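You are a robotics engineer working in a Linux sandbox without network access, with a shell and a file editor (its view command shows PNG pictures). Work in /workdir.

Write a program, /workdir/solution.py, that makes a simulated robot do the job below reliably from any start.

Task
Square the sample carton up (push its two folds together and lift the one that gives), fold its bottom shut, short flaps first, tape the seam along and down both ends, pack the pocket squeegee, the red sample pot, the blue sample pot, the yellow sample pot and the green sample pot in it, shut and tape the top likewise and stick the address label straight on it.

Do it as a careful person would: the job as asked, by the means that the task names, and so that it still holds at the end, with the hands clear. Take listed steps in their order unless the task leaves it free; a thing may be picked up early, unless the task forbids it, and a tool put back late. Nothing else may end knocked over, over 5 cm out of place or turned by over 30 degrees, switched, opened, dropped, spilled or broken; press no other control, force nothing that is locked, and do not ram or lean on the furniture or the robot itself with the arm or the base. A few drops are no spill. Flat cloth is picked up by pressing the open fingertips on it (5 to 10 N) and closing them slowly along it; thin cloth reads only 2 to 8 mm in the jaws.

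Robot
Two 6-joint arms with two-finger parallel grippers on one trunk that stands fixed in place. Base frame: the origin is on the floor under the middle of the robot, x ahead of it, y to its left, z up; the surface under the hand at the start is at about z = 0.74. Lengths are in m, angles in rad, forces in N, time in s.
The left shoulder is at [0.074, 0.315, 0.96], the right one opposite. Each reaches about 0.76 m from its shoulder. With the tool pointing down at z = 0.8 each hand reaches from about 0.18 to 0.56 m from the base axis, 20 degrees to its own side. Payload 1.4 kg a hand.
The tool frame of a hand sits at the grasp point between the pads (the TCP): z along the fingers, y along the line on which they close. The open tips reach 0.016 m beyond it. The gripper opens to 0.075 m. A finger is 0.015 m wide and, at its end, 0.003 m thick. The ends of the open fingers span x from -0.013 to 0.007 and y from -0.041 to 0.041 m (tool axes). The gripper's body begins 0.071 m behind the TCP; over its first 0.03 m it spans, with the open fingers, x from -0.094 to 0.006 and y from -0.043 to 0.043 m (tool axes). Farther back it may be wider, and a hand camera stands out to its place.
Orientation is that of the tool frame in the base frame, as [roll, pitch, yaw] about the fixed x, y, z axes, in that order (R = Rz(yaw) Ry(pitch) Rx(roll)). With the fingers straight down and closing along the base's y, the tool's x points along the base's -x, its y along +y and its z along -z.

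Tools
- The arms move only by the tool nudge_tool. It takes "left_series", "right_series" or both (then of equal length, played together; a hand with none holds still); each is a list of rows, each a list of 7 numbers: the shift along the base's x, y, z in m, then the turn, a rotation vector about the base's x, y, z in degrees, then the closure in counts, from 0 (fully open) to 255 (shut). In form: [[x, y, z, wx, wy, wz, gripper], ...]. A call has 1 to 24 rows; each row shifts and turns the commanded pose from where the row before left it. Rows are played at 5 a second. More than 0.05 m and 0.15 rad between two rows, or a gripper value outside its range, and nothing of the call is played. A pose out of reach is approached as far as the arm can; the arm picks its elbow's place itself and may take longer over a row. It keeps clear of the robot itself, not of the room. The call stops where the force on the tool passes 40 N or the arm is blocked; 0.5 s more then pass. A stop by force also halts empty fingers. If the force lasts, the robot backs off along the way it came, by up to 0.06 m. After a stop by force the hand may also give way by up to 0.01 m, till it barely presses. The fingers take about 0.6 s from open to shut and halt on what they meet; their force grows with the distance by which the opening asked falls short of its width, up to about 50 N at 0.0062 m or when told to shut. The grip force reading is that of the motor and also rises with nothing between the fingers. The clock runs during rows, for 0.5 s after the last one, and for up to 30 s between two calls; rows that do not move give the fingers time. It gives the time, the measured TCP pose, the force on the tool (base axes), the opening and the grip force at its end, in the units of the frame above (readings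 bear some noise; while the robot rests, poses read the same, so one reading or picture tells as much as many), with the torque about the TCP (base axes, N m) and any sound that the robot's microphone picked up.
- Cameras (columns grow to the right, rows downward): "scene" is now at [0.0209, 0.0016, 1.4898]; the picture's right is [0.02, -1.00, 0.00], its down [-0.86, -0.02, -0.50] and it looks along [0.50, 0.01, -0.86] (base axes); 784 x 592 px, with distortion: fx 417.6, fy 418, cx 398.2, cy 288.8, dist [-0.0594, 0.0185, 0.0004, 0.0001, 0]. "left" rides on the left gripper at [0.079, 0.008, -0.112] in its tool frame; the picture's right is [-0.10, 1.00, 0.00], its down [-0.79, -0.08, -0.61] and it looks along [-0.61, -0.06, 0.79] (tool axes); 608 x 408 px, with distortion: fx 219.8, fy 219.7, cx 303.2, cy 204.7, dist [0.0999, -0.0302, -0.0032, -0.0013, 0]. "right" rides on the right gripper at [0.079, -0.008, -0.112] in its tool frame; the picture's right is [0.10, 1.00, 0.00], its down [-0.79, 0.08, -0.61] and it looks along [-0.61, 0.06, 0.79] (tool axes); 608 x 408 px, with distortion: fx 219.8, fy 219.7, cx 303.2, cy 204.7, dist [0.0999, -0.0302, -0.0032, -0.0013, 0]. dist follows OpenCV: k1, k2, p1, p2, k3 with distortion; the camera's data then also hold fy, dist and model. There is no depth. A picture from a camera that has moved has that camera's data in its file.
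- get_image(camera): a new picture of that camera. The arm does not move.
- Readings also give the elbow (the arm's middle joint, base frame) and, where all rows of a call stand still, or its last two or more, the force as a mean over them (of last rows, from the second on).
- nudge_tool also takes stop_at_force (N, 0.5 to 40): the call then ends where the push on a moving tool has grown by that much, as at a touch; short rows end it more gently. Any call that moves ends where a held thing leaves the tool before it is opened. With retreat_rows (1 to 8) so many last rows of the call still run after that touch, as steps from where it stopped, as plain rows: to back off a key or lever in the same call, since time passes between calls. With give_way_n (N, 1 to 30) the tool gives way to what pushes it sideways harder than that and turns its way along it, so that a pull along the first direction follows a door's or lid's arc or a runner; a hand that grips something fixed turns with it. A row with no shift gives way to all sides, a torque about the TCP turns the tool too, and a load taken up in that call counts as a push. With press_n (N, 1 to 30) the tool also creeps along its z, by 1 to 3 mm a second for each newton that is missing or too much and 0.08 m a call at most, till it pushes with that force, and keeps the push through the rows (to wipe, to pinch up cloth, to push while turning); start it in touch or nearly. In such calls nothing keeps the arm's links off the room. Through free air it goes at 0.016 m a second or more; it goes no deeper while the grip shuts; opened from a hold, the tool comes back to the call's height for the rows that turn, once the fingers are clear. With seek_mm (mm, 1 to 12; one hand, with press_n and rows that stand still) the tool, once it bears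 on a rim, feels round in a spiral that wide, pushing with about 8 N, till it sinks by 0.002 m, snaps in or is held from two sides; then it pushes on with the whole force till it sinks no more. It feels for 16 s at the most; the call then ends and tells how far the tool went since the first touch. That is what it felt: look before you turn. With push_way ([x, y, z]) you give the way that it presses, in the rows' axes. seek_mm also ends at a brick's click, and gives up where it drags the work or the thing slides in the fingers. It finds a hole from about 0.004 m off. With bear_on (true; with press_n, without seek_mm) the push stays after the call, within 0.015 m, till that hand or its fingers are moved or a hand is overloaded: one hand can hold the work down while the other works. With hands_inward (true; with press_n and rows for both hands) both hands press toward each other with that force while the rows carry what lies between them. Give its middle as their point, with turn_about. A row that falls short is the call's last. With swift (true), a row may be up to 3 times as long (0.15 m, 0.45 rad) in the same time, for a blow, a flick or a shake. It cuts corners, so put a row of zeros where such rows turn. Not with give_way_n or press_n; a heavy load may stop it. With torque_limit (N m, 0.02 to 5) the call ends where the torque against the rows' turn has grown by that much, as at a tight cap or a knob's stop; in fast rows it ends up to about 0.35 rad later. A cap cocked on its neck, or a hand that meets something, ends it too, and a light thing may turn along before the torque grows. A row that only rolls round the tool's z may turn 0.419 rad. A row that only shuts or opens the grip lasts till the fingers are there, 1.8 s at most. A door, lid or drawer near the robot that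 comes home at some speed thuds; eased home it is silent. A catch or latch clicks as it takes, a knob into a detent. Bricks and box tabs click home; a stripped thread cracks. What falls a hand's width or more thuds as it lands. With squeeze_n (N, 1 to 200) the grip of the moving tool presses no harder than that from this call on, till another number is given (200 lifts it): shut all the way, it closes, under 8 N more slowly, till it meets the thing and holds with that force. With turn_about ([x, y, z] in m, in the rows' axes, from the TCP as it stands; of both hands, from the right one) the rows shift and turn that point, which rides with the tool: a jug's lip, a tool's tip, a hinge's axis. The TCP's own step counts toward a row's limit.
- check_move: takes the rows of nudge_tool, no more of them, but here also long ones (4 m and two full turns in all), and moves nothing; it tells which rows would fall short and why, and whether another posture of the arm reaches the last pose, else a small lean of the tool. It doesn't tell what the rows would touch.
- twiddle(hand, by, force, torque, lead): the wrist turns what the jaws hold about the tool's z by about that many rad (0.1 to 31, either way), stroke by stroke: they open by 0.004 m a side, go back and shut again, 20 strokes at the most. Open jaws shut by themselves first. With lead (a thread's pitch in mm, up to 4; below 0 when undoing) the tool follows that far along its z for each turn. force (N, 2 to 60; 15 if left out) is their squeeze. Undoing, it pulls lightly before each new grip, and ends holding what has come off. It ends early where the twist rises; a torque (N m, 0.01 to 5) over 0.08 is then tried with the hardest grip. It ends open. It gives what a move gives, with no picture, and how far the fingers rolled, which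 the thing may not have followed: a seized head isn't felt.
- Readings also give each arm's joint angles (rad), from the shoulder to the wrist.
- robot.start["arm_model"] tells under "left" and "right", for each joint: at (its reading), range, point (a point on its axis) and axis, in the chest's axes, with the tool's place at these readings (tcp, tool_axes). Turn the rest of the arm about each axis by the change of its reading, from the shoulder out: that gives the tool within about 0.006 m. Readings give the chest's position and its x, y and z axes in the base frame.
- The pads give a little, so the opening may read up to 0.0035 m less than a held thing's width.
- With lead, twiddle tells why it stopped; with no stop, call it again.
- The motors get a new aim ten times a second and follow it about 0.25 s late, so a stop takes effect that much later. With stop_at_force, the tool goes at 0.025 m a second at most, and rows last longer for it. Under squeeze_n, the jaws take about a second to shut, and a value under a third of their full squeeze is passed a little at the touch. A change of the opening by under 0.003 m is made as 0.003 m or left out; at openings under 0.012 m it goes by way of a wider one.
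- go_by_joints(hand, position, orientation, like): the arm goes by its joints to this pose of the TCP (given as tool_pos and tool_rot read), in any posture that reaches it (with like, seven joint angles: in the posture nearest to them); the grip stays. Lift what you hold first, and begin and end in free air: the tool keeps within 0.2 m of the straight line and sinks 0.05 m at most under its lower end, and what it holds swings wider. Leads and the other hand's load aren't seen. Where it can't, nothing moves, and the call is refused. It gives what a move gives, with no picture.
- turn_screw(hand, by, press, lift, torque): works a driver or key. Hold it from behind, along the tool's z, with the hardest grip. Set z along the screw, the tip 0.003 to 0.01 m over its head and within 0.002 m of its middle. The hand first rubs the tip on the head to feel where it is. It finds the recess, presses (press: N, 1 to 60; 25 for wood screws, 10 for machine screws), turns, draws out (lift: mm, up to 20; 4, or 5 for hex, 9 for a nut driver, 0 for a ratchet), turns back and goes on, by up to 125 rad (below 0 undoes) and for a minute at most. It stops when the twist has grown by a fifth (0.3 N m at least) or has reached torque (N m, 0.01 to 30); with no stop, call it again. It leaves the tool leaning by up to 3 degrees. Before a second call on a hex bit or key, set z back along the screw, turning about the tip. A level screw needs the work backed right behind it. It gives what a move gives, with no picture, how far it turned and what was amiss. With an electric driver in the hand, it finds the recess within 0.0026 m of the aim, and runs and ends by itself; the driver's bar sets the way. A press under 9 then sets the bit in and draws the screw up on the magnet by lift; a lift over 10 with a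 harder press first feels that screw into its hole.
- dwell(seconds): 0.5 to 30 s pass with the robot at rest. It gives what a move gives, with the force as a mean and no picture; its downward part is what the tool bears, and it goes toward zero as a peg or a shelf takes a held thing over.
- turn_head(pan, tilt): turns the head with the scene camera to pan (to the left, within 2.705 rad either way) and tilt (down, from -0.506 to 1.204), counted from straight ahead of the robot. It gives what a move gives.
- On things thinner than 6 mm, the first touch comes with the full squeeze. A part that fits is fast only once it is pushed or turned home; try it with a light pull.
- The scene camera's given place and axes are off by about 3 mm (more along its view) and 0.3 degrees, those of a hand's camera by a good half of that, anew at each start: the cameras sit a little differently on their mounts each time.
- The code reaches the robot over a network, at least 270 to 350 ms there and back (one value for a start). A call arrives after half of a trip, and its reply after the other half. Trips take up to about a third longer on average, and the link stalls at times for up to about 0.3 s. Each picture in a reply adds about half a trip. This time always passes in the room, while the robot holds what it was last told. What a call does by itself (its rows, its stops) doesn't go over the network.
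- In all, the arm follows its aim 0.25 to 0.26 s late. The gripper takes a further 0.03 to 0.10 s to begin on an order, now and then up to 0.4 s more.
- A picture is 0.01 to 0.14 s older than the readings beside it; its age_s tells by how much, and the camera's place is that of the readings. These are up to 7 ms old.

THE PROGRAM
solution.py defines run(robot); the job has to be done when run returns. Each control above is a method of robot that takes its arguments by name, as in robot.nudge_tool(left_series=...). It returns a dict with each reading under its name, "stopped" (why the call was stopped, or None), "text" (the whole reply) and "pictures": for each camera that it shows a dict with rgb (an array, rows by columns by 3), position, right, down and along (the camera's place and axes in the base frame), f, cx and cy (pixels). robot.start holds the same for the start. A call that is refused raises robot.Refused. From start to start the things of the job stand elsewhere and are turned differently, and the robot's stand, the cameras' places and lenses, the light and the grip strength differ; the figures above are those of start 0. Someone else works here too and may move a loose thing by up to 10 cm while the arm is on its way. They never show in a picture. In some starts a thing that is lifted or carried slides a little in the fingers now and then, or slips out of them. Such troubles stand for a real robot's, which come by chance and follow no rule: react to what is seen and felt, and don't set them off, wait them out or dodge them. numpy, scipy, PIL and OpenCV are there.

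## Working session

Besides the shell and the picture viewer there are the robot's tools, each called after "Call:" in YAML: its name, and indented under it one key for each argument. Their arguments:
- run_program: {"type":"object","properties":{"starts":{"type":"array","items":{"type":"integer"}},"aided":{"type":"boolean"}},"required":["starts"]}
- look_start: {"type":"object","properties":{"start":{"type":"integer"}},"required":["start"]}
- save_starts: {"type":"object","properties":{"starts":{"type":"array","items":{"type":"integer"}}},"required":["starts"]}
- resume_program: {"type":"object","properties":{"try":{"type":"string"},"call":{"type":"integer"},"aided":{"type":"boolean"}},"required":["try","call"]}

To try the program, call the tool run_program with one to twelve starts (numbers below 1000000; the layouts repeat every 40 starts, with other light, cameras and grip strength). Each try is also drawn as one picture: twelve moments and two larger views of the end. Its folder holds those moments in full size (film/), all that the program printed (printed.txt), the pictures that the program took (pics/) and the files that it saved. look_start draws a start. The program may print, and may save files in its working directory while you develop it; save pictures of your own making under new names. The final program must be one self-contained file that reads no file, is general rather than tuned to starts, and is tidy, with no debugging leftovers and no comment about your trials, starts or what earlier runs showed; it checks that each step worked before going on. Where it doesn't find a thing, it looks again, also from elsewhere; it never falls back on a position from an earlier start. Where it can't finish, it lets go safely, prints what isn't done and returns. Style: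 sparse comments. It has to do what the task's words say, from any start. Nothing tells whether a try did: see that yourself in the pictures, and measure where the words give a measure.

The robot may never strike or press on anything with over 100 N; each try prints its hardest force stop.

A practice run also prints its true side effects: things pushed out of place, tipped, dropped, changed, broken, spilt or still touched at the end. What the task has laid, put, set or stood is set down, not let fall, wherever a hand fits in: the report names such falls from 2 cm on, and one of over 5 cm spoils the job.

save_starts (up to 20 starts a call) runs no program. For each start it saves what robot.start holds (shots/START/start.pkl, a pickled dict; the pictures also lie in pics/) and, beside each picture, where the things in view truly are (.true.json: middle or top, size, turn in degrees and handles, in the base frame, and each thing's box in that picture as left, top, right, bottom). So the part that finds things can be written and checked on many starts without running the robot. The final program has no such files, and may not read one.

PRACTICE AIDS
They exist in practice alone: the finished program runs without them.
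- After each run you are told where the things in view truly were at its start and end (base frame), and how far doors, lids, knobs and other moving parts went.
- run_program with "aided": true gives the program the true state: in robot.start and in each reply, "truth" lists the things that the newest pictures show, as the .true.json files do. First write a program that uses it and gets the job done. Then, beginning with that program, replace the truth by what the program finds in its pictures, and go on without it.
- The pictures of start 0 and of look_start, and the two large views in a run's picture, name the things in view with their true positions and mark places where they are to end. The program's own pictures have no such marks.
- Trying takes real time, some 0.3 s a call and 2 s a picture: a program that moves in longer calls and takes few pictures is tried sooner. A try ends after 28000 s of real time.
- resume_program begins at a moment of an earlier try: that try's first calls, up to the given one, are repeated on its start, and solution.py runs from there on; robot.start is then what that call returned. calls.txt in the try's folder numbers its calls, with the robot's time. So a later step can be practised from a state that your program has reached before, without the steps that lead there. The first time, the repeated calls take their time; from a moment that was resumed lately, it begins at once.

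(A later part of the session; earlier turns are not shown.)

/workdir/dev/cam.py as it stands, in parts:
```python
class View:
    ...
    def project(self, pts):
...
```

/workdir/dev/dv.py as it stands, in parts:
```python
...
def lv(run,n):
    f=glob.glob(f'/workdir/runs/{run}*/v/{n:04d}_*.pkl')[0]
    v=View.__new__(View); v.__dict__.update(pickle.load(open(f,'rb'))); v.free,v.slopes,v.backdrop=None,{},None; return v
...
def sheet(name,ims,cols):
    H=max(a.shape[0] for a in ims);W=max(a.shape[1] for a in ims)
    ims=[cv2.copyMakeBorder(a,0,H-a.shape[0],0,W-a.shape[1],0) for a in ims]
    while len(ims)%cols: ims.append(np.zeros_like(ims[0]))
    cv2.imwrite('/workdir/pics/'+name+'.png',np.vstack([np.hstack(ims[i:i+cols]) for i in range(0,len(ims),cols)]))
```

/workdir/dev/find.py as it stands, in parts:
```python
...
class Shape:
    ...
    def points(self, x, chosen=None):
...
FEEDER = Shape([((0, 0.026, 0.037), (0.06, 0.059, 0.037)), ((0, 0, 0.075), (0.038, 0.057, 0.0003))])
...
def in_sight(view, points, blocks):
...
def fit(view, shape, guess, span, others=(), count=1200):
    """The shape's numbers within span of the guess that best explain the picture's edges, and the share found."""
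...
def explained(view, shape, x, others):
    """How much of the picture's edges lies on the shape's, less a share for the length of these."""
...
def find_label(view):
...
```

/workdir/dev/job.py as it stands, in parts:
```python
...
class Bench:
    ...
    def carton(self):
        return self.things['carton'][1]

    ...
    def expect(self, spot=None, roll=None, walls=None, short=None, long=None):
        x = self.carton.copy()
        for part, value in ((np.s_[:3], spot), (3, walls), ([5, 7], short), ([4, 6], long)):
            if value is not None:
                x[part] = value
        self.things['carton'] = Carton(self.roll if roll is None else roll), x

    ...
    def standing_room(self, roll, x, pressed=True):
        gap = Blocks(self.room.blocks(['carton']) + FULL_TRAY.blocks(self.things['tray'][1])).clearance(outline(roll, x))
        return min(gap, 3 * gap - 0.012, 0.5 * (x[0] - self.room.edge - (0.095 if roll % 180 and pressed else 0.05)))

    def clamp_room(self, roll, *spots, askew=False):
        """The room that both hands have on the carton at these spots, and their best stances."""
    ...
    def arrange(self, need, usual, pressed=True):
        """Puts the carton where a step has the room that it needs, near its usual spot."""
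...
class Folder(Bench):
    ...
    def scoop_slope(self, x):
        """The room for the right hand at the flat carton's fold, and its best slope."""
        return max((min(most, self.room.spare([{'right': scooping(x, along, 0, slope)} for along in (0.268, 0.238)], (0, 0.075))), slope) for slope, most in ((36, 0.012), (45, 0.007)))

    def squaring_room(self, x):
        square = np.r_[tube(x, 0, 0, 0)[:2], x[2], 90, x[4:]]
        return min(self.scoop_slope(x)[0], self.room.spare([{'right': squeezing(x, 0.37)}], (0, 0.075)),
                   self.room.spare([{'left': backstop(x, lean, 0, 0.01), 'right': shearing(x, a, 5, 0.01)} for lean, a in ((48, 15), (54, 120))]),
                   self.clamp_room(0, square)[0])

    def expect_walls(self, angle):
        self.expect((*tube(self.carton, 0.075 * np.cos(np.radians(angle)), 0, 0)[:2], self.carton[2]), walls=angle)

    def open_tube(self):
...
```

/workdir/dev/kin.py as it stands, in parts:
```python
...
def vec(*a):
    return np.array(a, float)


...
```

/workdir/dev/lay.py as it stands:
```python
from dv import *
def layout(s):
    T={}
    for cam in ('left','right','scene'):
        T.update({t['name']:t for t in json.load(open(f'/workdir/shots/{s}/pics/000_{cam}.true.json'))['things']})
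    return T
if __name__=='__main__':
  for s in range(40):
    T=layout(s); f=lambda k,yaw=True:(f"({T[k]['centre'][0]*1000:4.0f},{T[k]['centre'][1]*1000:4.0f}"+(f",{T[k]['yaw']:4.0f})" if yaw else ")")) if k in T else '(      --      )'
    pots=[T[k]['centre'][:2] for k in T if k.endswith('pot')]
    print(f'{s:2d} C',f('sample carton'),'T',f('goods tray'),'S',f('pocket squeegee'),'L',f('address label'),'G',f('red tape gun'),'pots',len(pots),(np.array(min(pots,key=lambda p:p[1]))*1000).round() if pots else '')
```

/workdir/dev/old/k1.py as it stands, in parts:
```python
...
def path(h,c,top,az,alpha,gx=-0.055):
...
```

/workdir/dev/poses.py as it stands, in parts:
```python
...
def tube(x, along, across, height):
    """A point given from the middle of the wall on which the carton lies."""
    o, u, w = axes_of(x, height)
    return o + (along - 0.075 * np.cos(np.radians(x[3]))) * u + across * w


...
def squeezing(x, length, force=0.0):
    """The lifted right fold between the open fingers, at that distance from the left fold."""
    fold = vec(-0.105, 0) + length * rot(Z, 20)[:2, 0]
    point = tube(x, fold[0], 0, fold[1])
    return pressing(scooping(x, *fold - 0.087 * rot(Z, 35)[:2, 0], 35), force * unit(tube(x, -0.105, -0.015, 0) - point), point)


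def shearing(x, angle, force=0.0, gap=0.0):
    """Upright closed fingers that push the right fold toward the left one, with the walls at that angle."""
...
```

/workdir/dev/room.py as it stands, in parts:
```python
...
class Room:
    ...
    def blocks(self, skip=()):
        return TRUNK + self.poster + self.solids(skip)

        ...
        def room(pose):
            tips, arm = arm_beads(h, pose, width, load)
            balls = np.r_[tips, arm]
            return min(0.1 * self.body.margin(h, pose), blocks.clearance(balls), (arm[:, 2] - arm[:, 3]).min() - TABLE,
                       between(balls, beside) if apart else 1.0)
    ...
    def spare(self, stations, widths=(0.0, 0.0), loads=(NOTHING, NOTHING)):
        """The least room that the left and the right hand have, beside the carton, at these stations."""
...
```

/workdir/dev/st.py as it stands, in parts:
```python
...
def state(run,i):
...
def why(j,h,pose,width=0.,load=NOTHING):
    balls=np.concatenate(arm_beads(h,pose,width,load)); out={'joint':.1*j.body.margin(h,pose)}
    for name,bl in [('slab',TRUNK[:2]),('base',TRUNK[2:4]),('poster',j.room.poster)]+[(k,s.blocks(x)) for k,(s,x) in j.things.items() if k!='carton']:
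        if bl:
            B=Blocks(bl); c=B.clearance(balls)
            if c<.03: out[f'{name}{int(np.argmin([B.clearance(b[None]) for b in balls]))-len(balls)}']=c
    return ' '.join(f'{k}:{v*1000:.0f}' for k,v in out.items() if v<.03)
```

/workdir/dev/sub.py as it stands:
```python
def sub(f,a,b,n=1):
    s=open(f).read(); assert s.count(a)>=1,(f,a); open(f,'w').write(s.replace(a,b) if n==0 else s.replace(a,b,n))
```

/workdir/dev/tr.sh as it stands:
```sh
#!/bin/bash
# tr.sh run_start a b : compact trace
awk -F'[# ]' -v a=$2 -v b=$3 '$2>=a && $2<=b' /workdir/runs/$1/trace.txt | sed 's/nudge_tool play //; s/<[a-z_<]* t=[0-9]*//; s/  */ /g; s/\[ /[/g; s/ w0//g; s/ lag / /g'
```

View /workdir/runs/098_start139/film.png

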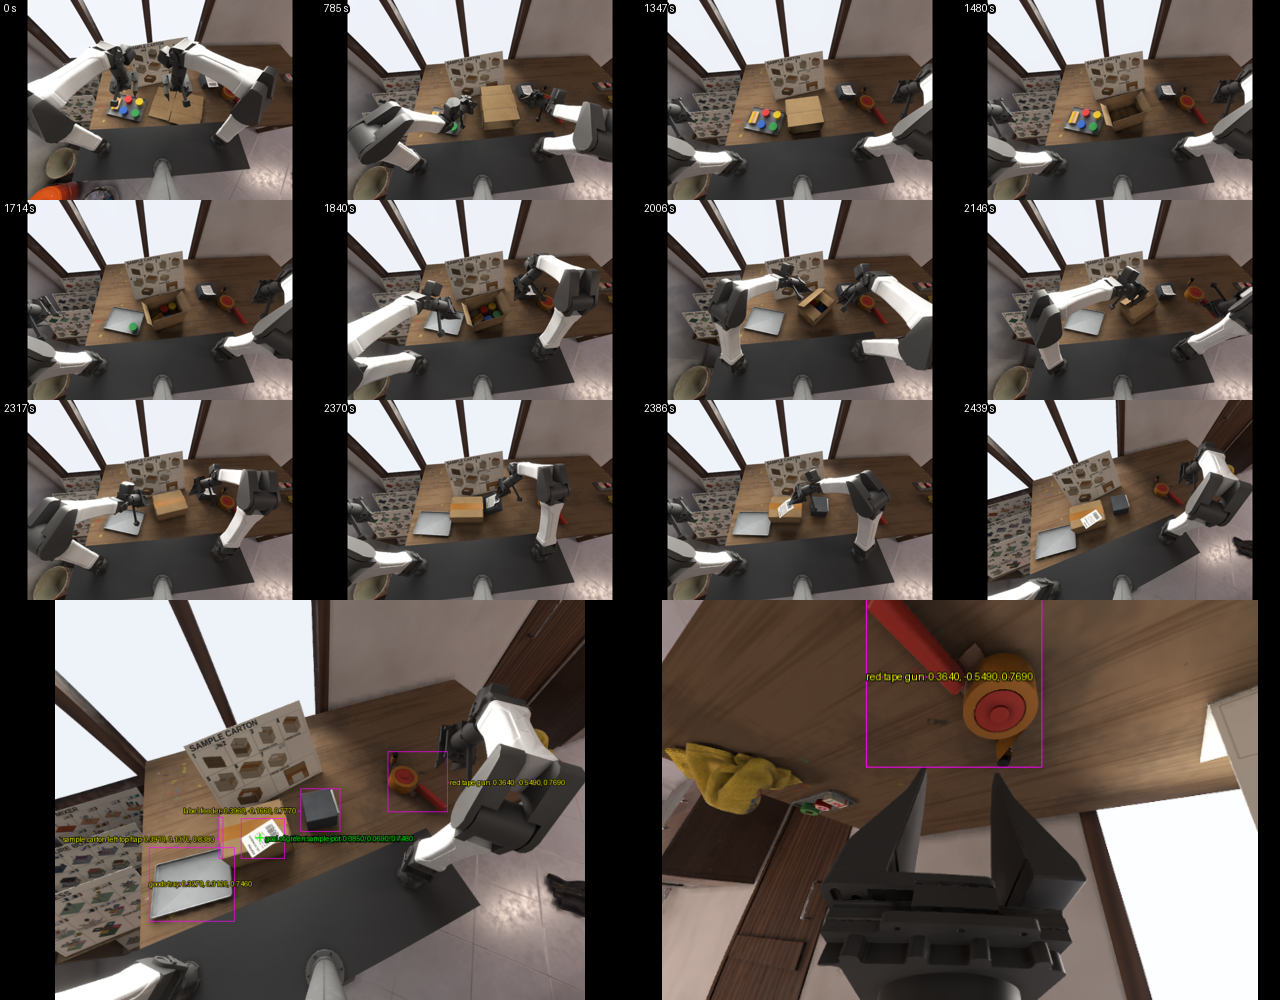

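```bash
cd /workdir/dev; ./tr.sh 098_start139 1024 1042 | cut -c1-200; echo; n=$(grep -h "^== 16" ../runs/098_start138/log.txt | sed 's/.*call \([0-9]*\).*/\1/'); grep -h "peel" ../runs/098_start138/trace.txt | cut -c1-220; ls ../runs/098_start139/v | tail -14; grep -h "search feeder" ../runs/09[5-8]*/log.txt | sed 's/; gun.*//' | awk '{print $(NF-2),$(NF-1),$NF}' | tr '\n' ' '
```

```text
#1025 turn_head look look 
#1027 peel 
#1028 peel | r [417 -406 908] [3 -1 5] 1d F [0 -2 4] w40 
#1030 descend | r [418 -406 826] [3 -1 4] 0d F [-1 0 4] w40 
#1031 descend | r [415 -405 822] [1 0 0] 0d F [0 0 2] w40 
#1032 peel | r [442 -402 825] [-2 1 2] 1d F [-3 1 2] w40 
#1033 peel | r [444 -404 823] [0 -1 0] 0d F [-2 1 -2] w40 
#1034 peel | r [443 -403 819] [-2 0 -4] 1d F [-2 -1 -1] w8 
#1035 peel | r [388 -405 867] [-11 0 -36] 9d F [5 -1 -18] w4 
#1036 peel | r [356 -402 891] [-44 3 -92] 23d F [-1 0 -26] w3 
#1037 begin | r [355 -402 891] [-44 3 -92] 23d F [0 0 -22] w3 
#1038 begin | r [396 -137 893] [11 -39 -80] 19d F [-4 -2 -19] w3 
#1039 turn_head look look | r [396 -137 893] [11 -39 -80] 19d F [0 -3 -16] w3 
#1041 park 

#899 nudge_tool play peel<label<attempt t=1992 
#900 nudge_tool play peel<label<attempt t=1997 | r [ 490 -383  906] lag [ 0 -5  4] 0d F [-1  0  2] w40 
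#902 nudge_tool play descend<peel<label t=2000 | r [ 489 -380  826] lag [-1 -2  3] 1d F [-4  1  4] w40 
#903 nudge_tool play descend<peel<label t=2001 | r [ 491 -378  825] lag [1 0 3] 0d F [ 1 -1  2] w40 
#904 nudge_tool play descend<peel<label t=2002 | r [ 490 -377  822] lag [ 0  1 -1] 0d F [-1  0  2] w40 
#905 nudge_tool play peel<label<attempt t=2004 | r [ 519 -378  821] lag [-1  1 -2] 0d F [-3  2  2] w40 
#906 nudge_tool play peel<label<attempt t=2005 | r [ 519 -378  819] lag [-1  1 -4] 1d F [-2  2 -1] w40 
#907 nudge_tool play peel<label<attempt t=2006 | r [ 520 -379  820] lag [ 0  0 -2] 0d F [ 0 -2 -1] w40 
#908 nudge_tool play peel<label<attempt t=2008 | r [ 523 -380  834] lag [ 3 -1 12] 3d F [-2  0  1] w0 
#909 nudge_tool play peel<label<attempt t=2013 | r [ 476 -377  901] lag [ 1  0 -2] 0d F [ 1  0 -1] w0 
#910 nudge_tool play peel<label<attempt t=2015 | r [ 476 -378  981] lag [ 1 -1 -2] 0d F [ 3 -1 -2] w0 
0936_scene.pkl
0996_scene.pkl
0999_scene.pkl
1010_scene.pkl
1013_scene.pkl
1024_scene.pkl
1026_scene.pkl
1029_right.pkl
1040_scene.pkl
1042_scene.pkl
1045_scene.pkl
1049_scene.pkl
1073_scene.pkl
1075_scene.pkl
[-2 1 -1.2] [-2 1 -0.9] [-2 -0 0.2] [-2 -0 -0.2] [3 6 -0.8] [-1 2 -0.0] [-1 2 -0.2] [-4 -3 -0.4] [-4 -3 -0.4] [-1 -1 -1.4] [-1 -2 -1.7] [1 2 -0.8] [1 2 -0.9] [-1 -1 -0.7] [-1 -3 -0.3] [-1 -3 -0.4] [-2 1 -0.7] [3 6 -0.6] [-0 1 0.1] [-0 1 0.5] [1 1 0.3] [1 1 0.3] [-3 2 -0.8] [-3 2 -1.3] [-2 0 -0.6] [-2 -0 -0.1] [-2 0 -0.9] [-2 0 -1.0] [-1 -1 -0.9] [-4 0 -1.6] [-4 0 -1.8] [-0 4 -1.1] [-1 4 -1.0] [1 1 0.4] [1 2 -0.0] [-2 -1 -0.7] [-2 -1 -0.3] [-2 1 -0.2] [-2 1 -0.2] [2 6 0.0] [3 6 -0.8] [-1 -1 -1.0] [-2 -1 -1.0] [1 1 0.3] [1 1 0.2] [-3 -3 -0.9] [-3 -3 -0.7] [1 6 -0.3] [1 5 -0.3] [0 4 -0.6] [0 4 -0.8] [-1 1 -0.8] [-1 1 -1.3] [-3 -0 -1.2] [-3 -0 -0.9] [-2 -2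 -0.9] [-2 -1 -0.8] [-4 -0 -1.2] [14 -1 2.7] 
```

```bash
cd /workdir/dev; cat > f24.py <<'E'
from dv import *
v=lv('098_start139',1026); w=lv('098_start139',1029)
F=find_label(v); print(F)
ims=[]
for view,xs in ((v,[F[0][0],fit(v,FEEDER,(.484,-.4,-90),(.006,.006,3))[0]]),(w,[F[0][0],fit(w,FEEDER,F[0][0],(.02,.02,6),count=2400)[0]])):
  for x in xs:
    print(x,fit(view,FEEDER,x,(.001,.001,.5))[1],explained(view,FEEDER,x,[]))
    c=view.project(vec(.49,-.4,.8)).astype(int); k=5 if view is v else 2; r=250//k
    im=cv2.resize(view.rgb[...,::-1],None,fx=k,fy=k,interpolation=cv2.INTER_CUBIC)
    P=FEEDER.points(x[None])[0]; S=in_sight(view,P,FEEDER.blocks(x))
    for e,s in zip(view.project(P),S):
        if s.sum()>1: cv2.polylines(im,[((e[s]+.5)*k).astype(np.int32)],False,(0,255,0),1)
    im=cv2.copyMakeBorder(im,250,250,250,250,0)
    ims.append(im[c[1]*k:c[1]*k+500,c[0]*k:c[0]*k+500])
sheet('b',ims,2)
E
./r f24.py; grep -n "def pinching" -A8 poses.py; grep -n "BERTH\|^RIM" poses.py
```

```text
[(array([  0.5015,  -0.4008, -87.3127]), 0.8512133409764575)]
[  0.5015  -0.4008 -87.3127] 0.8529963886503589 234.71046
[  0.4828  -0.3997 -91.7394] 0.8554837628126641 277.8766
[  0.5015  -0.4008 -87.3127] 0.6751547189295272 281.256
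[  0.5129  -0.3977 -90.6503] 0.7502713074265757 237.8572
199:def pinching(point, along, dip, turn):
200-    """The right hand on the near end of a label that runs that way."""
201-    across = cross(Z, along)
202-    return touch(point, rot(across, dip) @ rot(Z, turn) @ frame(along, across))
203-
204-
205-def laying(middle, along, height, turn):
206-    """The hand with the label, whose far end lies in its place."""
207-    return pinching(middle + (0.057 - np.sqrt(0.1 ** 2 - min(height, 0.064) ** 2)) * along + height * Z, along, 25, turn)
10:RIM = Shape([((s * 0.083, 0, 0.006), (0.003, 0.125, 0.006)) for s in (-1, 1)] + [((0, s * 0.123, 0.006), (0.085, 0.003, 0.006)) for s in (-1, 1)])
12:BERTH = Shape([((0, 0.026, 0.037), (0.062, 0.061, 0.039)), ((0, 0, 0.075), (0.044, 0.063, 0.006))])
```

View /workdir/pics/b.png

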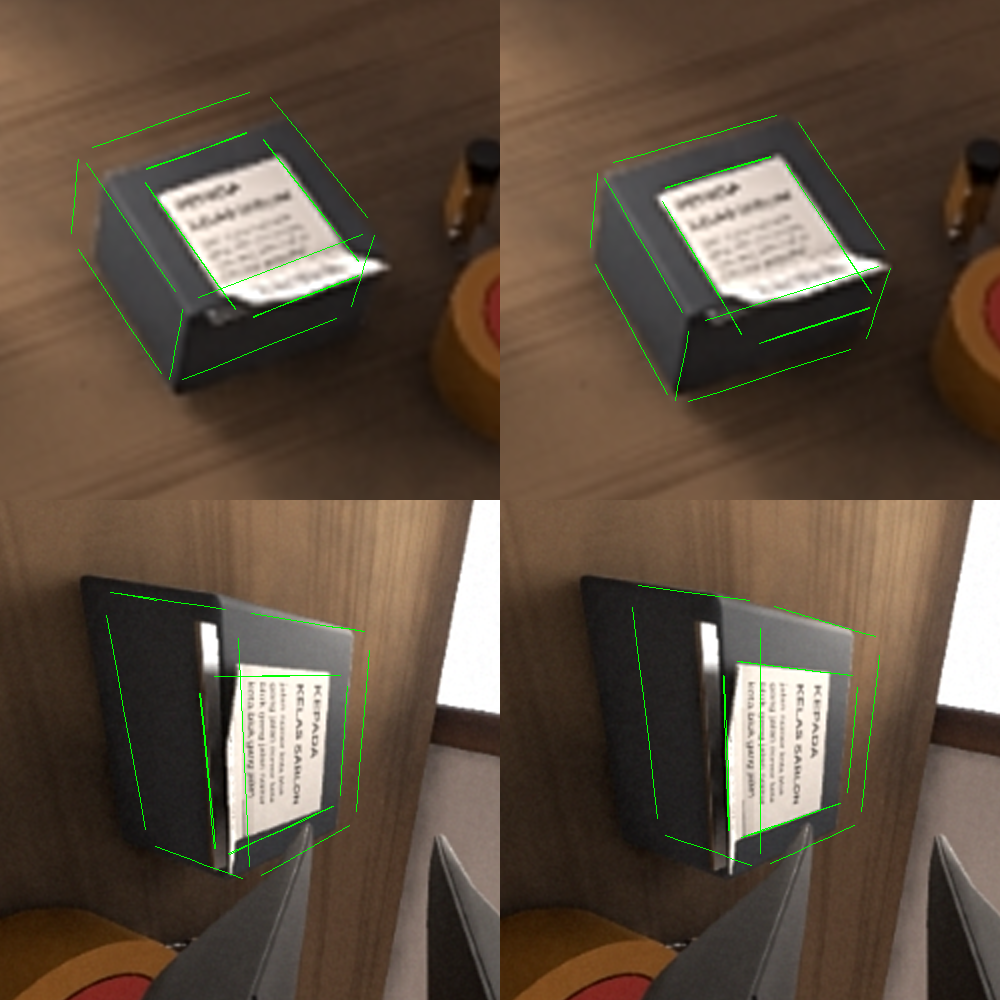

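```bash
cd /workdir/dev; cat > f25.py <<'E'
from dv import *
run=sys.argv[1]; P=vec(*map(float,sys.argv[2:4]),.81); ims=[]
for f in sorted(glob.glob(f'/workdir/runs/{run}/v/*_scene.pkl')):
    n=int(os.path.basename(f)[:4]); v=lv(run,n); c=v.project(P).astype(int)
    im=cv2.copyMakeBorder(v.rgb[...,::-1],50,50,50,50,0)[c[1]+10:c[1]+90,c[0]+10:c[0]+90]
    if im.shape[:2]!=(80,80): continue
    im=cv2.resize(im,None,fx=1.25,fy=1.25); cv2.putText(im,str(n),(2,10),0,.4,(0,255,255)); ims.append(im)
sheet('b',ims,14)
E
./r f25.py 098_start139 .484 -.4
```

```text
(no output)
```

View /workdir/pics/b.png

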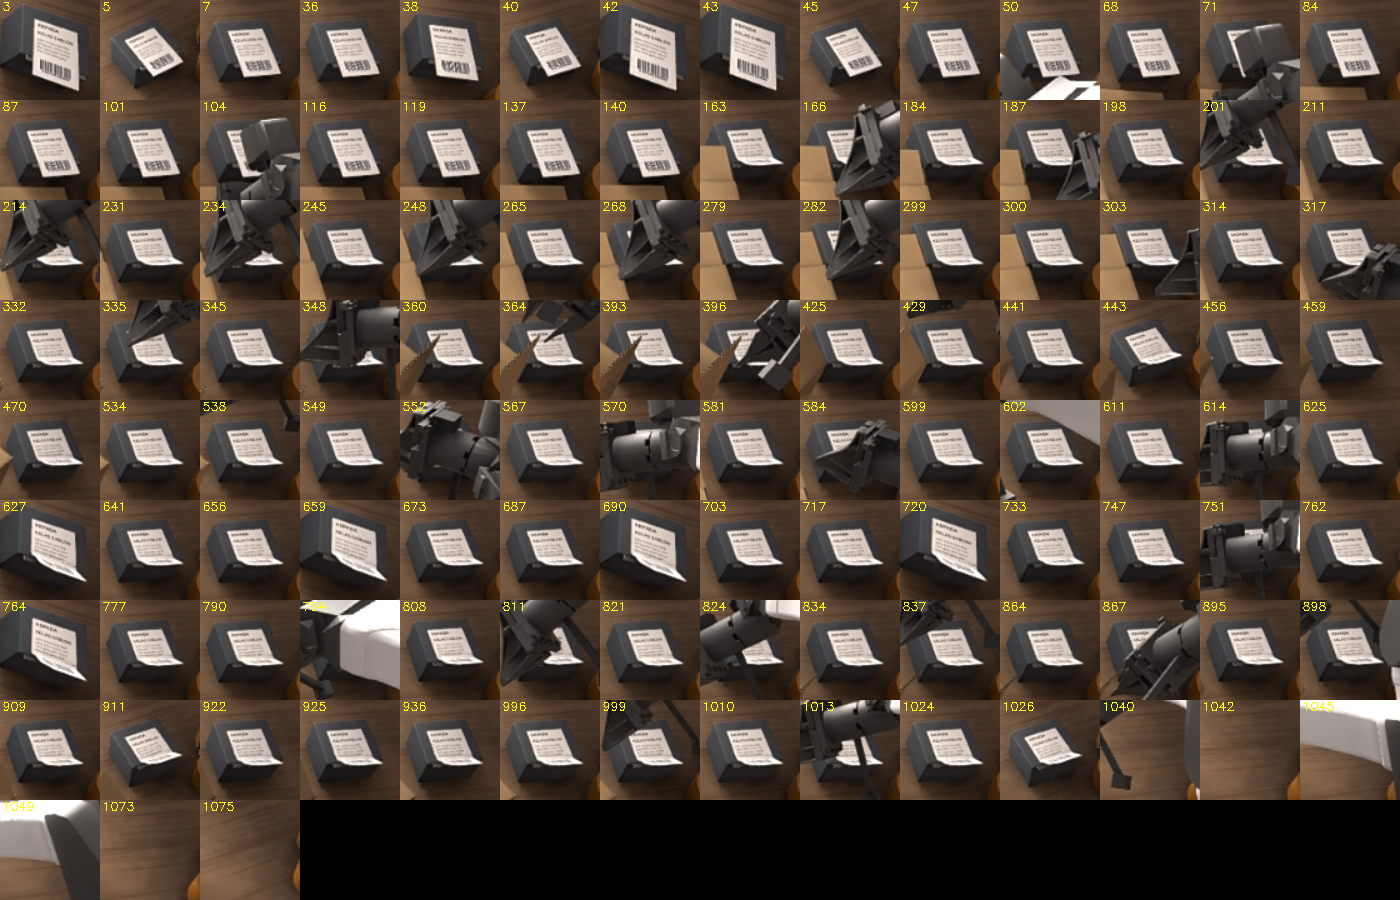

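```bash
cd /workdir/dev; sed -n 1,75p poses.py; for d in ../runs/09[78]*; do echo -n "$(basename $d) "; awk '/^== 1 /{s=1} /^== 2 /{s=0} s&&/see_carton/' $d/log.txt | sed 's/.*see_carton \[[^ ]* [^ ]* [^ ]* \([^ ]*\) .*bw=\([0-9]*\).*/\1 \2/' | awk 'NF==2{printf "%s(%d) ",$1,180-$2}'; grep -h "paper" $d/log.txt | tail -1; done
```

```text
FORWARD = {0: 0.126, 90: 0.0785, 180: 0.0528}
ROLLER, ROLLER_RADIUS = vec(0.139, -0.049, 0), 0.012
WALL, PAD_EDGE = HALF_L + 0.002 + ROLLER_RADIUS, vec(0.007, 0, 0.016)
HUB, GUN_HEIGHT = vec(0.036, 0.009, 0), 0.029
GRIP_AT, GRIP = vec(-0.055, -0.017, -0.006), rot(Y, -15) @ DOWN @ rot(Z, 180)
GUN_BEADS = np.r_[beads((-0.143, -0.017, 0), (-0.03, -0.017, 0), 0.016, 7), [(0.128, -0.04, 0, 0.027), (0.09, -0.02, 0, 0.027)],
                  np.c_[HUB + ring_edges(0.03)[:, 0], np.full(8, 0.029)]]
RIM = Shape([((s * 0.083, 0, 0.006), (0.003, 0.125, 0.006)) for s in (-1, 1)] + [((0, s * 0.123, 0.006), (0.085, 0.003, 0.006)) for s in (-1, 1)])
FULL_TRAY = Shape([((0, 0, -0.1), (0.086, 0.126, 0.112))])
BERTH = Shape([((0, 0.026, 0.037), (0.062, 0.061, 0.039)), ((0, 0, 0.075), (0.044, 0.063, 0.006))])
WELL = Shape([((s * 0.1245, 0, 0.09), (0.02, 0.115, 0.09)) for s in (-1, 1)] + [((0, s * 0.0945, 0.09), (0.145, 0.02, 0.09)) for s in (-1, 1)])
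POT_BEADS = np.c_[np.concatenate([ring_edges(0.024).reshape(-1, 3)[::3] + z * Z for z in (0.007, 0.043)]), np.full(32, 0.003)]
SQUEEGEE_BEADS = np.concatenate([beads((-0.042, y, z), (0.042, y, z), 0.003, 7) for y in (-0.024, 0, 0.024) for z in (0.007, 0.023)])


def held_by(pose, balls):
    """Balls in the axes of a tool."""
    return np.c_[(balls[:, :3] - pose[0]) @ pose[1], balls[:, 3]]


def outline(roll, x):
    """Balls spread over the carton's walls and flaps."""
    grid = np.array([(a, b, 0) for a in np.linspace(-1, 1, 6) for b in (-1, 1)])
    points = np.concatenate([middle + grid * half @ R.T for middle, R, half, _ in Carton(roll).blocks(x)])
    return np.c_[points, np.full(len(points), 0.003)]


def axes_of(x, height=0.0):
    """The carton's middle at a height over the table, its long axis (to the right) and its short one (away)."""
    o, C = standing_at(x)
    return o + height * Z, C[:, 0], C[:, 1]


def leaning(toward, deg, camera):
    """Tool axes for fingers that point down while the hand leans toward a level direction."""
    a = np.radians(deg)
    return frame(-unit(toward) * np.sin(a) - Z * np.cos(a), camera)


def touch(point, R, force=(0, 0, 0), tip=TIP):
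    return pressing((point - R @ tip, R), force, point)


def homeward(h, point):
    return vec(0.06 - point[0], 0.3 * SIDE[h] - point[1], 0)


def dragging(h, x, before, force=0.0, height=0.0):
    """A closed hand on the flat carton, leaning sideways, where the fingertips grip best."""
    point, last = (o - 0.1 * SIDE[h] * u for o, u, _ in (axes_of(y, 0.012 + height) for y in (x, before)))
    home, ahead = homeward(h, point), (point - last) / (np.linalg.norm(point - last) + 0.002)
    R = leaning(home, np.interp(np.linalg.norm(home), (0.25, 0.65), (15, 48)), SIDE[h] * cross(home, Z))
    return touch(point, R, force * (0.3 * ahead - Z))


def tube(x, along, across, height):
    """A point given from the middle of the wall on which the carton lies."""
    o, u, w = axes_of(x, height)
    return o + (along - 0.075 * np.cos(np.radians(x[3]))) * u + across * w


def backstop(x, lean, height=-0.003, gap=0.0, force=0.0):
    """The closed left hand on the table against the left fold."""
    _, u, w = axes_of(x)
    return touch(tube(x, -0.107 - gap, -0.015, height), leaning(-u, lean, -w), force * (0.3 * u - 0.45 * Z))


def scooping(x, along, height, slope):
    """The open right hand's lower fingertip at the flat carton's right fold."""
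    _, u, w = axes_of(x)
    R = leaning(u, 90 - slope, -w)
    return touch(tube(x, along, -0.032, height), R, tip=TIP - np.sign(R[2, 1]) * 0.0405 * Y)

097_start103 2.0(2) 5.6(4) 097_start107 9.2(9)   paper 1.00
097_start108 2.0(2) 7.2(6) 86.2(86) 92.6(93)   paper 1.00
097_start109 2.0(2) 4.3(4) 5.3(4) 83.3(82) 94.5(93) 63.6(65) 93.7(93) 91.6(92)   paper 1.00
097_start110 2.0(2) 3.4(5) 7.0(8) 85.0(85) 92.7(93)   paper 1.00
097_start111 2.0(2) 2.0(2) 8.2(8)   paper 1.00
097_start113 097_start114 2.0(2) 3.8(3) 4.4(4) 9.0(8) 84.9(84) 94.3(93) 89.7(90)   paper 1.00
097_start115 2.0(2) 4.9(4) 2.0(3) 9.9(10)   paper 1.00
097_start116 2.0(2) 2.0(2) 6.0(5) 81.7(82) 90.9(93)   paper 1.00
097_start91 2.0(2) 11.0(13) 21.2(13) 11.9(13) 79.5(79) 93.0(93)   paper 1.00
097_start99 2.0(2) 2.0(2) 2.0(2) 16.3(12) 70.1(70) 91.8(93) 93.6(92) 88.8(89)   paper 1.00
098_start103 2.0(2) 7.2(8) 91.4(91)   paper 1.00
098_start113   paper 1.00
098_start117 2.0(2) 2.0(2) 3.0(3) 2.0(3) 8.5(8) 82.1(81) 93.2(93)   paper 1.00
098_start118 2.0(2) 5.9(7)   paper 1.00
098_start119 2.0(2) 10.0(10) 86.4(86) 93.2(93) 91.4(91)   paper 1.00
098_start128 2.0(2) 5.8(5) 82.9(83) 92.9(93) 90.9(91)   paper 1.00
098_start130 2.0(2) 4.6(4) 7.8(8) 88.4(88) 92.5(93) 90.4(90)   paper 1.00
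098_start137 2.0(2) 8.9(8)   paper 1.00
098_start138 2.0(2) 10.7(10)   paper 1.00
098_start139 2.0(2) 2.0(2) 2.7(2) 2.0(2) 5.0(6) 79.7(80) 93.9(93) 92.5(91) 87.9(88) 94.2(93) 87.6(87) 93.5(93) 87.9(88) 93.1(93) 93.9(93) 89.5(88)   paper 0.77
```

```bash
cd /workdir/dev; cat p1.py; cat st.py | head -30
```

```text
from dv import *
from lay import layout
F4=pickle.load(open('f4.pkl','rb'))
class FakeRobot:
    Refused=Exception
    start={f'{h}_{k}':v for h in SIDE for k,v in (('tool_pos',PARK[h][0]),('tool_rot',Rotation.from_matrix(PARK[h][1]).as_euler('xyz')),('gripper_width',0.))}
def world(s):
    T=layout(s); j=Job(FakeRobot()); X_=lambda k:vec(*T[k]['centre'][:2],T[k]['yaw'])
    po,e,fl=F4[s]; q=X_('pocket squeegee'); L=X_('address label')
    j.things['squeegee']=SQUEEGEE,q; j.things['feeder']=BERTH,L
    j.things['tray']=RIM,vec(*q[:2]+.078*rot(Z,q[2]-3)[:2,1],q[2]-3)
    for c in POTS:
        if c+' sample pot' in T: j.things[c]=POT,X_(c+' sample pot')
    j.things['gun']=GUN,X_('red tape gun') if 'red tape gun' in T else vec(L[0]-.1,L[1]-.165,5); j.gun_home=j.things['gun'][1]
    c=X_('sample carton') if 'sample carton' in T else fl[0]*(1,1,57.3)
    j.things['carton']=Carton(0),flat_carton(c/(1,1,57.3)); j.room.edge=e
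    if po is None or po[1,1]-po[0,1]<.39: x=e+.41 if e>.22 else min(L[0]+.1,.6); po=np.array([[x,c[1]-.29],[x,c[1]+.13]])
    j.room.add_poster(po); j.foot=po.mean(0)
    return j
if __name__=='__main__':
  for s in map(int,sys.argv[1:]) if sys.argv[1:] else range(40):
    j=world(s); out=f'{s:2d} e{j.room.edge*1000:.0f} p{j.foot[0]*1000:.0f}'; t0=time.time()
    j.carry=j.slide=lambda spot:j.expect(spot)
    def stage(tag,need,usual):
        global out
        j.arrange(need,usual,tag!="pk"); x=j.carton
        out+=f' |{tag} {x[0]*1000:.0f},{x[1]*1000:.0f},{x[2]:.0f}:{min(need(x),j.standing_room(j.roll,x,tag!="pk"),j.clamp_room(j.roll,x)[0] if x[3]>45 else 1)*1000:.0f}'
    stage('sq',j.squaring_room,(.38,-.12,-95))
    j.expect((.41,-.06,-90),90,90); stage('tp',j.taping_room,TAPING)
    j.expect((.41,-.06,-90),270,90); stage('pk',j.packing_room,(.38,-.025,-76)); stage('tp',j.taping_room,TAPING)
    j.expect(short=90,long=90); j.grip_for_label=j.label_grip(j.things['feeder'][1]); stage('lb',j.labelling_room,(.41,-.06,-90))
    print(out,f'{j.grip_for_label[0]*1000:.0f}',j.grip_for_label[1:],f'{time.time()-t0:.0f}s',flush=True)
from p1 import *
def state(run,i):
    j=Job(FakeRobot()); b=j.body
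    d,cal,n,truth,more,things,room=pickle.load(open(glob.glob(f'/workdir/runs/{run}*/state_{i}.pkl')[0],'rb'))
    bd=more.pop('backdrops'); j.__dict__.update(more)
    for p in bd: v=View.__new__(View); v.__dict__.update(bd[p]); j.backdrops[p]=v
    j.room.edge=room['edge']; j.room.poster=room.get('poster') or [f for f in room.get('fixed',[]) if f[0][0]>.3]
    b.cal={h:Calibration(h,x) for h,x in cal.items()}
    j.things.update({k:(SHAPES[k] if r is None else Carton(r),x) for k,(r,x) in things.items()}); j.truth=truth
    return j
def why(j,h,pose,width=0.,load=NOTHING):
    balls=np.concatenate(arm_beads(h,pose,width,load)); out={'joint':.1*j.body.margin(h,pose)}
    for name,bl in [('slab',TRUNK[:2]),('base',TRUNK[2:4]),('poster',j.room.poster)]+[(k,s.blocks(x)) for k,(s,x) in j.things.items() if k!='carton']:
        if bl:
            B=Blocks(bl); c=B.clearance(balls)
            if c<.03: out[f'{name}{int(np.argmin([B.clearance(b[None]) for b in balls]))-len(balls)}']=c
    return ' '.join(f'{k}:{v*1000:.0f}' for k,v in out.items() if v<.03)
```

```bash
cd /workdir/dev; cat > ed9.py <<'E'
from sub import sub
sub('job.py',"""        square = np.r_[tube(x, 0, 0, 0)[:2], x[2], 90, x[4:]]
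        return min(""","""        return min(""")
sub('job.py',"""                   self.clamp_room(0, square)[0])
""","""                   self.standing_room(0, sheared(x, 30)), self.clamp_room(0, sheared(x, 90))[0])
""")
sub('job.py',"""        self.expect((*tube(self.carton, 0.075 * np.cos(np.radians(angle)), 0, 0)[:2], self.carton[2]), walls=angle)
""","""        self.expect(sheared(self.carton, angle)[:3], walls=angle)
""")
sub('poses.py',"""def backstop(""","""def sheared(x, angle):
    return np.r_[tube(x, 0.075 * np.cos(np.radians(angle)), 0, 0)[:2], x[2], angle, x[4:]]


def backstop(""")
E
python3 ed9.py; cat > p8.py <<'E'
from st import *
from multiprocessing import Pool
runs={}
for d in sorted(glob.glob('/workdir/runs/0[7-9]*/state_1.pkl')):
    r=d.split('/')[-2]
    if os.path.exists(d.replace('state_1','state_0')): runs[int(r.split('start')[1])%40]=r
def one(l):
    j=state(runs[l]+'/../'+runs[l],1) if 0 else state(runs[l],1); t0=time.time()
    j.carry=j.slide=lambda spot:j.expect(spot)
    x0=j.carton.copy(); j.arrange(j.squaring_room,(.38,-.12,-95)); x=j.carton
    return f'{l} {runs[l]} {(x0[:3]*(1000,1000,1)).round()} -> {(x[:3]*(1000,1000,1)).round()} need {j.squaring_room(x)*1000:.0f} stand {j.standing_room(0,x)*1000:.0f} s30 {j.standing_room(0,sheared(x,30))*1000:.0f} s135 {j.standing_room(0,sheared(x,135))*1000:.0f} {time.time()-t0:.0f}s'
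print('\n'.join(Pool(2).map(one,list(map(int,sys.argv[1:])) or sorted(runs))))
E
./r p8.py
```

```text
0 080_start40 [ 350. -109. -111.] -> [ 355. -120.  -94.] need 7 stand 30 s30 46 s135 50 2s
3 070_start43 [ 440. -120.  -97.] -> [ 380. -150.  -95.] need 12 stand 24 s30 24 s135 30 1s
4 070_start44 [ 365. -127. -123.] -> [ 328. -203.  -93.] need 7 stand 24 s30 25 s135 30 2s
6 071_start46 [482. -98. -65.] -> [ 380. -200.  -95.] need 12 stand 25 s30 25 s135 31 0s
7 071_start47 [501. -36. -79.] -> [ 380. -120.  -95.] need 12 stand 48 s30 24 s135 54 0s
8 098_start128 [ 536. -209.  -93.] -> [ 390. -184.  -83.] need 12 stand 13 s30 12 s135 5 1s
9 083_start89 [ 450. -132. -110.] -> [ 380. -120.  -95.] need 12 stand 25 s30 25 s135 31 0s
10 098_start130 [446. -45. -93.] -> [ 380. -120.  -95.] need 12 stand 24 s30 24 s135 30 0s
11 097_start91 [ 427. -143.  -86.] -> [ 330. -202.  -94.] need 11 stand 22 s30 11 s135 28 2s
12 083_start92 [ 360. -102.  -81.] -> [ 374.  -99. -101.] need 12 stand 39 s30 50 s135 45 1s
13 095_start133 [ 349. -164.  -91.] -> [ 339. -150.  -95.] need 7 stand 27 s30 29 s135 40 2s
14 083_start94 [ 488. -219.  -75.] -> [ 358. -204.  -96.] need 12 stand 12 s30 13 s135 19 0s
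15 095_start95 [ 448. -172.  -76.] -> [ 384. -159. -101.] need -2 stand -1 s30 -0 s135 -8 2s
16 083_start96 [ 414. -102.  -85.] -> [ 403. -110. -107.] need 10 stand 10 s30 11 s135 11 1s
17 098_start137 [ 458.    8. -108.] -> [ 380. -120.  -95.] need 12 stand 26 s30 26 s135 32 0s
18 098_start138 [ 459. -152. -103.] -> [ 380. -120.  -95.] need 12 stand 25 s30 25 s135 31 0s
19 098_start139 [ 318. -129. -110.] -> [ 380. -120.  -95.] need -10 stand -10 s30 -10 s135 -19 2s
20 095_start100 [ 478.   18. -116.] -> [ 380. -120.  -95.] need 12 stand 25 s30 25 s135 31 0s
21 095_start101 [ 460. -181.  -61.] -> [ 337. -206.  -93.] need 12 stand 27 s30 27 s135 30 1s
22 080_start62 [525.   5. -81.] -> [ 425. -100.  -95.] need 12 stand 30 s30 31 s135 36 0s
23 098_start103 [ 370. -176.  -78.] -> [ 380. -120.  -95.] need 12 stand 57 s30 57 s135 57 0s
24 095_start104 [ 399. -104. -105.] -> [ 399. -104. -105.] need 12 stand 9 s30 22 s135 22 0s
25 095_start105 [ 361. -145.  -92.] -> [ 339. -205.  -95.] need 12 stand 26 s30 28 s135 40 2s
26 095_start106 [ 430. -270.  -96.] -> [ 380. -120.  -95.] need 12 stand 24 s30 24 s135 15 0s
27 097_start107 [ 385.    1. -111.] -> [334. -79. -91.] need 12 stand 24 s30 15 s135 25 1s
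28 097_start108 [ 457. -131. -129.] -> [ 380. -200.  -95.] need 12 stand 24 s30 24 s135 30 1s
29 097_start109 [ 405. -218. -112.] -> [ 323. -217.  -89.] need 12 stand 20 s30 20 s135 19 2s
30 097_start110 [ 350. -145. -100.] -> [ 338. -200.  -95.] need 12 stand 27 s30 13 s135 40 1s
31 097_start111 [374. -78. -89.] -> [ 330. -107.  -94.] need 8 stand 8 s30 10 s135 32 2s
32 080_start72 [ 316.  -70. -101.] -> [345. -65. -96.] need 12 stand 22 s30 29 s135 29 1s
33 098_start113 [374.  -5. -62.] -> [322. -20. -91.] need 10 stand 11 s30 22 s135 25 2s
34 097_start114 [ 459. -135.  -72.] -> [ 380. -200.  -95.] need 12 stand 27 s30 23 s135 33 1s
35 097_start115 [479. -59. -89.] -> [ 325. -118.  -86.] need 12 stand 15 s30 15 s135 8 1s
36 097_start116 [ 393. -151.  -64.] -> [ 331. -179.  -91.] need 12 stand 16 s30 32 s135 34 1s
37 098_start117 [ 376. -138. -134.] -> [ 335. -209.  -95.] need 12 stand 24 s30 25 s135 37 2s
38 098_start118 [388. -18. -90.] -> [348. -76. -96.] need 12 stand 34 s30 16 s135 48 0s
39 098_start119 [ 502. -175.  -61.] -> [ 380. -200.  -95.] need 12 stand 25 s30 25 s135 31 1s
```

```bash
cd /workdir/dev; cat > p9.py <<'E'
from st import *
from multiprocessing import Pool
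j=state(sys.argv[1],1)
print({k:(x[:3]*(1000,1000,1)).round().tolist() for k,(s,x) in j.things.items()},j.room.edge,j.room.poster[0][0])
def parts(spot):
    x=np.r_[spot,j.carton[3:]]
    st=j.standing_room(0,x)
    if st<-.008: return spot,np.array([st]+[1]*5)
    return spot,np.array([st,j.standing_room(0,sheared(x,30)),j.scoop_slope(x)[0],j.room.spare([{'right': squeezing(x, 0.37)}], (0, 0.075)),j.room.spare([{'left': backstop(x, lean, 0, 0.01), 'right': shearing(x, a, 5, 0.01)} for lean, a in ((48, 15), (54, 120))]),j.clamp_room(0,sheared(x,90))[0]])
G=[vec(x,y,t) for x in np.arange(.31,.42,.012) for y in np.arange(-.26,-.07,.015) for t in np.arange(-125,-74,5)]
R=Pool(2).map(parts,G); R.sort(key=lambda r:-r[1].min())
for s,p in R[:14]: print((s*(1000,1000,1)).round(),(p*1000).round())
print(parts(vec(.38,-.12,-95)))
E
time ./r p9.py 098_start139;  ./r p9.py 095_start95
```

```text
{'carton': [318.0, -129.0, -110.0], 'red': [380.0, 216.0, 0.0], 'blue': [299.0, 241.0, 0.0], 'yellow': [355.0, 135.0, 0.0], 'green': [274.0, 160.0, 0.0], 'squeegee': [363.0, 304.0, 167.0], 'tray': [340.0, 227.0, 163.0], 'feeder': [480.0, -400.0, -91.0], 'gun': [361.0, -547.0, 14.0]} 0.2140000000000001 [ 0.5958 -0.0375  0.8701]
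[ 346. -170. -100.] [-3. -4. -2. 43. -7. 13.]
[ 358. -110. -100.] [ 9.  9.  7. 50. -7. 25.]
[310. -95. -90.] [  -9. 1000. 1000. 1000. 1000. 1000.]
[358. -80. -90.] [  -9. 1000. 1000. 1000. 1000. 1000.]
[ 358.  -95. -100.] [  -9. 1000. 1000. 1000. 1000. 1000.]
[394. -95. -75.] [  -9. 1000. 1000. 1000. 1000. 1000.]
[ 370. -170.  -85.] [  -9. 1000. 1000. 1000. 1000. 1000.]
[406. -80. -75.] [  -9. 1000. 1000. 1000. 1000. 1000.]
[382. -80. -80.] [ -10. 1000. 1000. 1000. 1000. 1000.]
[ 358. -170.  -85.] [ -10. 1000. 1000. 1000. 1000. 1000.]
[ 418. -125.  -75.] [ -11. 1000. 1000. 1000. 1000. 1000.]
[ 346. -155. -100.] [ -1.   6.  -2.  43. -11.  13.]
[ 346. -215. -105.] [ -11. 1000. 1000. 1000. 1000. 1000.]
[ 346. -170.  -85.] [ -11. 1000. 1000. 1000. 1000. 1000.]
(array([  0.38,  -0.12, -95.  ]), array([-0.01,  1.  ,  1.  ,  1.  ,  1.  ,  1.  ]))
{'carton': [448.0, -172.0, -76.0], 'red': [320.0, 163.0, 0.0], 'blue': [404.0, 184.0, 0.0], 'yellow': [300.0, 246.0, 0.0], 'green': [384.0, 266.0, 0.0], 'squeegee': [382.0, 96.0, 16.0], 'tray': [361.0, 176.0, 13.0], 'feeder': [497.0, -425.0, -93.0], 'gun': [403.0, -630.0, 20.0]} 0.2140000000000001 [ 0.6934 -0.1325  0.8701]
[ 370. -170. -105.] [ 3.  1.  2. 49.  1. 27.]
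[ 370. -185. -105.] [13.  7.  2. 49. -0. 27.]
[ 310. -215.  -90.] [13.  1.  7. 39. -4. 20.]
[ 322. -215.  -90.] [13. -3.  7. 39. -4. 30.]
[ 382. -155. -100.] [ 8.  8.  7. 59. -4. 49.]
[ 334. -170.  -80.] [ 9.  9. -4. 35. -4. 36.]
[ 310. -200.  -90.] [13. 13. 10. 40. -5. 20.]
[ 310. -185.  -90.] [13. 13.  5. 40. -5. 20.]
[ 322. -200.  -95.] [11.  9. -2. 39. -5. 20.]
[ 322. -200.  -90.] [14. 16.  7. 44. -5. 30.]
[ 322. -185.  -95.] [11. 12. -4. 39. -5. 20.]
[ 322. -185.  -90.] [15. 25. 12. 46. -5. 30.]
[ 322. -185.  -85.] [10. 11.  7. 41. -5. 24.]
[ 334. -200.  -95.] [17.  8.  9. 44. -5. 31.]
(array([  0.38,  -0.12, -95.  ]), array([-0.051,  1.   ,  1.   ,  1.   ,  1.   ,  1.   ]))
real	0m3.568s
user	0m6.474s
sys	0m0.098s
```

```bash
cd /workdir/dev; sed -n 80,112p poses.py; cat > p10.py <<'E'
from st import *
j=state('098_start139',1)
for spot in ((.358,-.11,-100),(.346,-.17,-100),(.323,-.242,-96.6),(.32,-.22,-94),(.315,-.2,-90),(.315,-.18,-90),(.315,-.16,-90),(.315,-.14,-90),(.315,-.12,-90),(.33,-.16,-90),(.335,-.14,-95),(.335,-.12,-95),(.30,-.24,-88),(.30,-.22,-88)):
    x=np.r_[spot,j.carton[3:]]
    print(spot,f'{j.standing_room(0,x)*1000:.0f} {j.standing_room(0,sheared(x,30))*1000:.0f} sc {j.scoop_slope(x)[0]*1000:.0f}','|',why(j,'left',backstop(x,48,0,.01)),'|',why(j,'left',backstop(x,54,0,.01)),'|',why(j,'right',shearing(x,15,5,.01)),'|',why(j,'right',shearing(x,120,5,.01)))
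E
./r p10.py
```

```text
def squeezing(x, length, force=0.0):
    """The lifted right fold between the open fingers, at that distance from the left fold."""
    fold = vec(-0.105, 0) + length * rot(Z, 20)[:2, 0]
    point = tube(x, fold[0], 0, fold[1])
    return pressing(scooping(x, *fold - 0.087 * rot(Z, 35)[:2, 0], 35), force * unit(tube(x, -0.105, -0.015, 0) - point), point)


def shearing(x, angle, force=0.0, gap=0.0):
    """Upright closed fingers that push the right fold toward the left one, with the walls at that angle."""
    _, u, w = axes_of(x)
    a = np.radians(angle)
    fold = tube(x, 0.105 + 0.152 * np.cos(a), -0.025, 0.004 + 0.152 * np.sin(a))
    inward = unit(tube(x, -0.105, -0.025, 0) - fold)
    point, below = fold - gap * inward, min(np.interp(angle, (30, 70), (0.018, 0.008)), fold[2] - TABLE - 0.02)
    return pressing((point + 0.009 * u - below * Z, frame(-Z, -w)), force * inward, point)


def on_tube(x, angle, down=0.0, over=0.0, height=0.0):
    """The closed right hand on the upper wall, pushing down the side walls, which stand at that angle, and across them."""
    _, u, w = axes_of(x)
    up = rot(w, -angle) @ u
    return touch(tube(x, 0.065, -0.01, 0.005 + height) + 0.152 * up, leaning(u, 38, -w), over * cross(up, w) - down * up)


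def clamp(x, height, stance, force=0.0, gap=0.0, weight=0.0):
    """Both closed hands on the middles of the end walls. The stance is a pitch and a turn, for both or for each."""
    c, u, w = axes_of(x, height)
    return {h: touch(c - SIDE[h] * (HALF_L + gap) * u, rot(Z, turn) @ rot(u, pitch) @ leaning(-SIDE[h] * u, 42, -w),
                     force * SIDE[h] * u + weight / 2 * Z)
            for h, (pitch, turn) in zip(SIDE, np.broadcast_to(stance, (2, 2)))}


(0.358, -0.11, -100) 9 9 sc 7 | poster-11:-6 red-28:3 blue-15:29 yellow-88:-7 green-15:30 tray-68:-4 | poster-11:3 red-28:-0 blue-15:16 yellow-88:-7 green-15:25 tray-68:-4 |  | 
(0.346, -0.17, -100) -3 -4 sc -2 | poster-11:8 yellow-28:-5 green-15:25 tray-84:14 | poster-11:-0 yellow-28:-7 green-15:14 tray-84:8 | slab-15:20 | 
(0.323, -0.242, -96.6) 6 -38 sc 7 |  | yellow-14:27 | slab-15:9 | 
(0.32, -0.22, -94) 7 -38 sc 2 | yellow-27:27 tray-26:25 | yellow-24:14 tray-26:14 | slab-15:14 | 
(0.315, -0.2, -90) -7 -27 sc 7 | slab-15:27 yellow-26:6 tray-25:19 | slab-15:27 yellow-26:1 tray-25:9 | slab-15:22 | 
(0.315, -0.18, -90) -5 1 sc 7 | slab-15:27 yellow-26:-14 green-28:19 tray-28:19 | slab-15:27 yellow-26:-19 green-28:15 tray-28:9 | slab-15:22 | 
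(0.315, -0.16, -90) -3 18 sc 7 | slab-15:27 yellow-26:-14 green-28:3 tray-81:13 | slab-15:27 red-14:27 yellow-26:-24 green-28:0 tray-81:7 | slab-15:22 | 
(0.315, -0.14, -90) 18 18 sc 7 | slab-15:27 red-25:27 yellow-77:-16 green-28:-8 tray-89:8 | slab-15:27 red-24:21 blue-14:29 yellow-26:-24 green-28:-10 tray-89:4 | slab-15:22 | 
(0.315, -0.12, -90) 18 18 sc 7 | slab-15:27 red-25:7 yellow-81:-22 green-28:-10 tray-93:3 | slab-15:27 red-25:2 blue-23:25 yellow-81:-27 green-28:-9 tray-93:-0 | slab-15:22 | 
(0.33, -0.16, -90) -17 17 sc 7 | yellow-27:-14 green-28:15 tray-81:12 | red-14:24 yellow-27:-24 green-28:12 tray-81:6 | feeder-33:30 | 
(0.335, -0.14, -95) 9 25 sc 7 | red-24:28 yellow-79:-15 green-15:24 tray-89:6 | red-24:15 yellow-28:-24 green-15:13 tray-90:2 | slab-15:25 | 
(0.335, -0.12, -95) 24 25 sc 7 | red-27:9 yellow-83:-22 green-15:24 tray-97:-2 | red-24:3 yellow-83:-27 green-15:14 tray-97:-4 | slab-15:25 | 
(0.3, -0.24, -88) -20 -38 sc 1 | slab-15:2 | slab-15:2 yellow-14:27 tray-25:29 | slab-15:15 | 
(0.3, -0.22, -88) -20 -38 sc 7 | slab-15:2 yellow-25:24 tray-25:26 | slab-15:2 yellow-25:19 green-14:28 tray-25:15 | slab-15:14 | 
```

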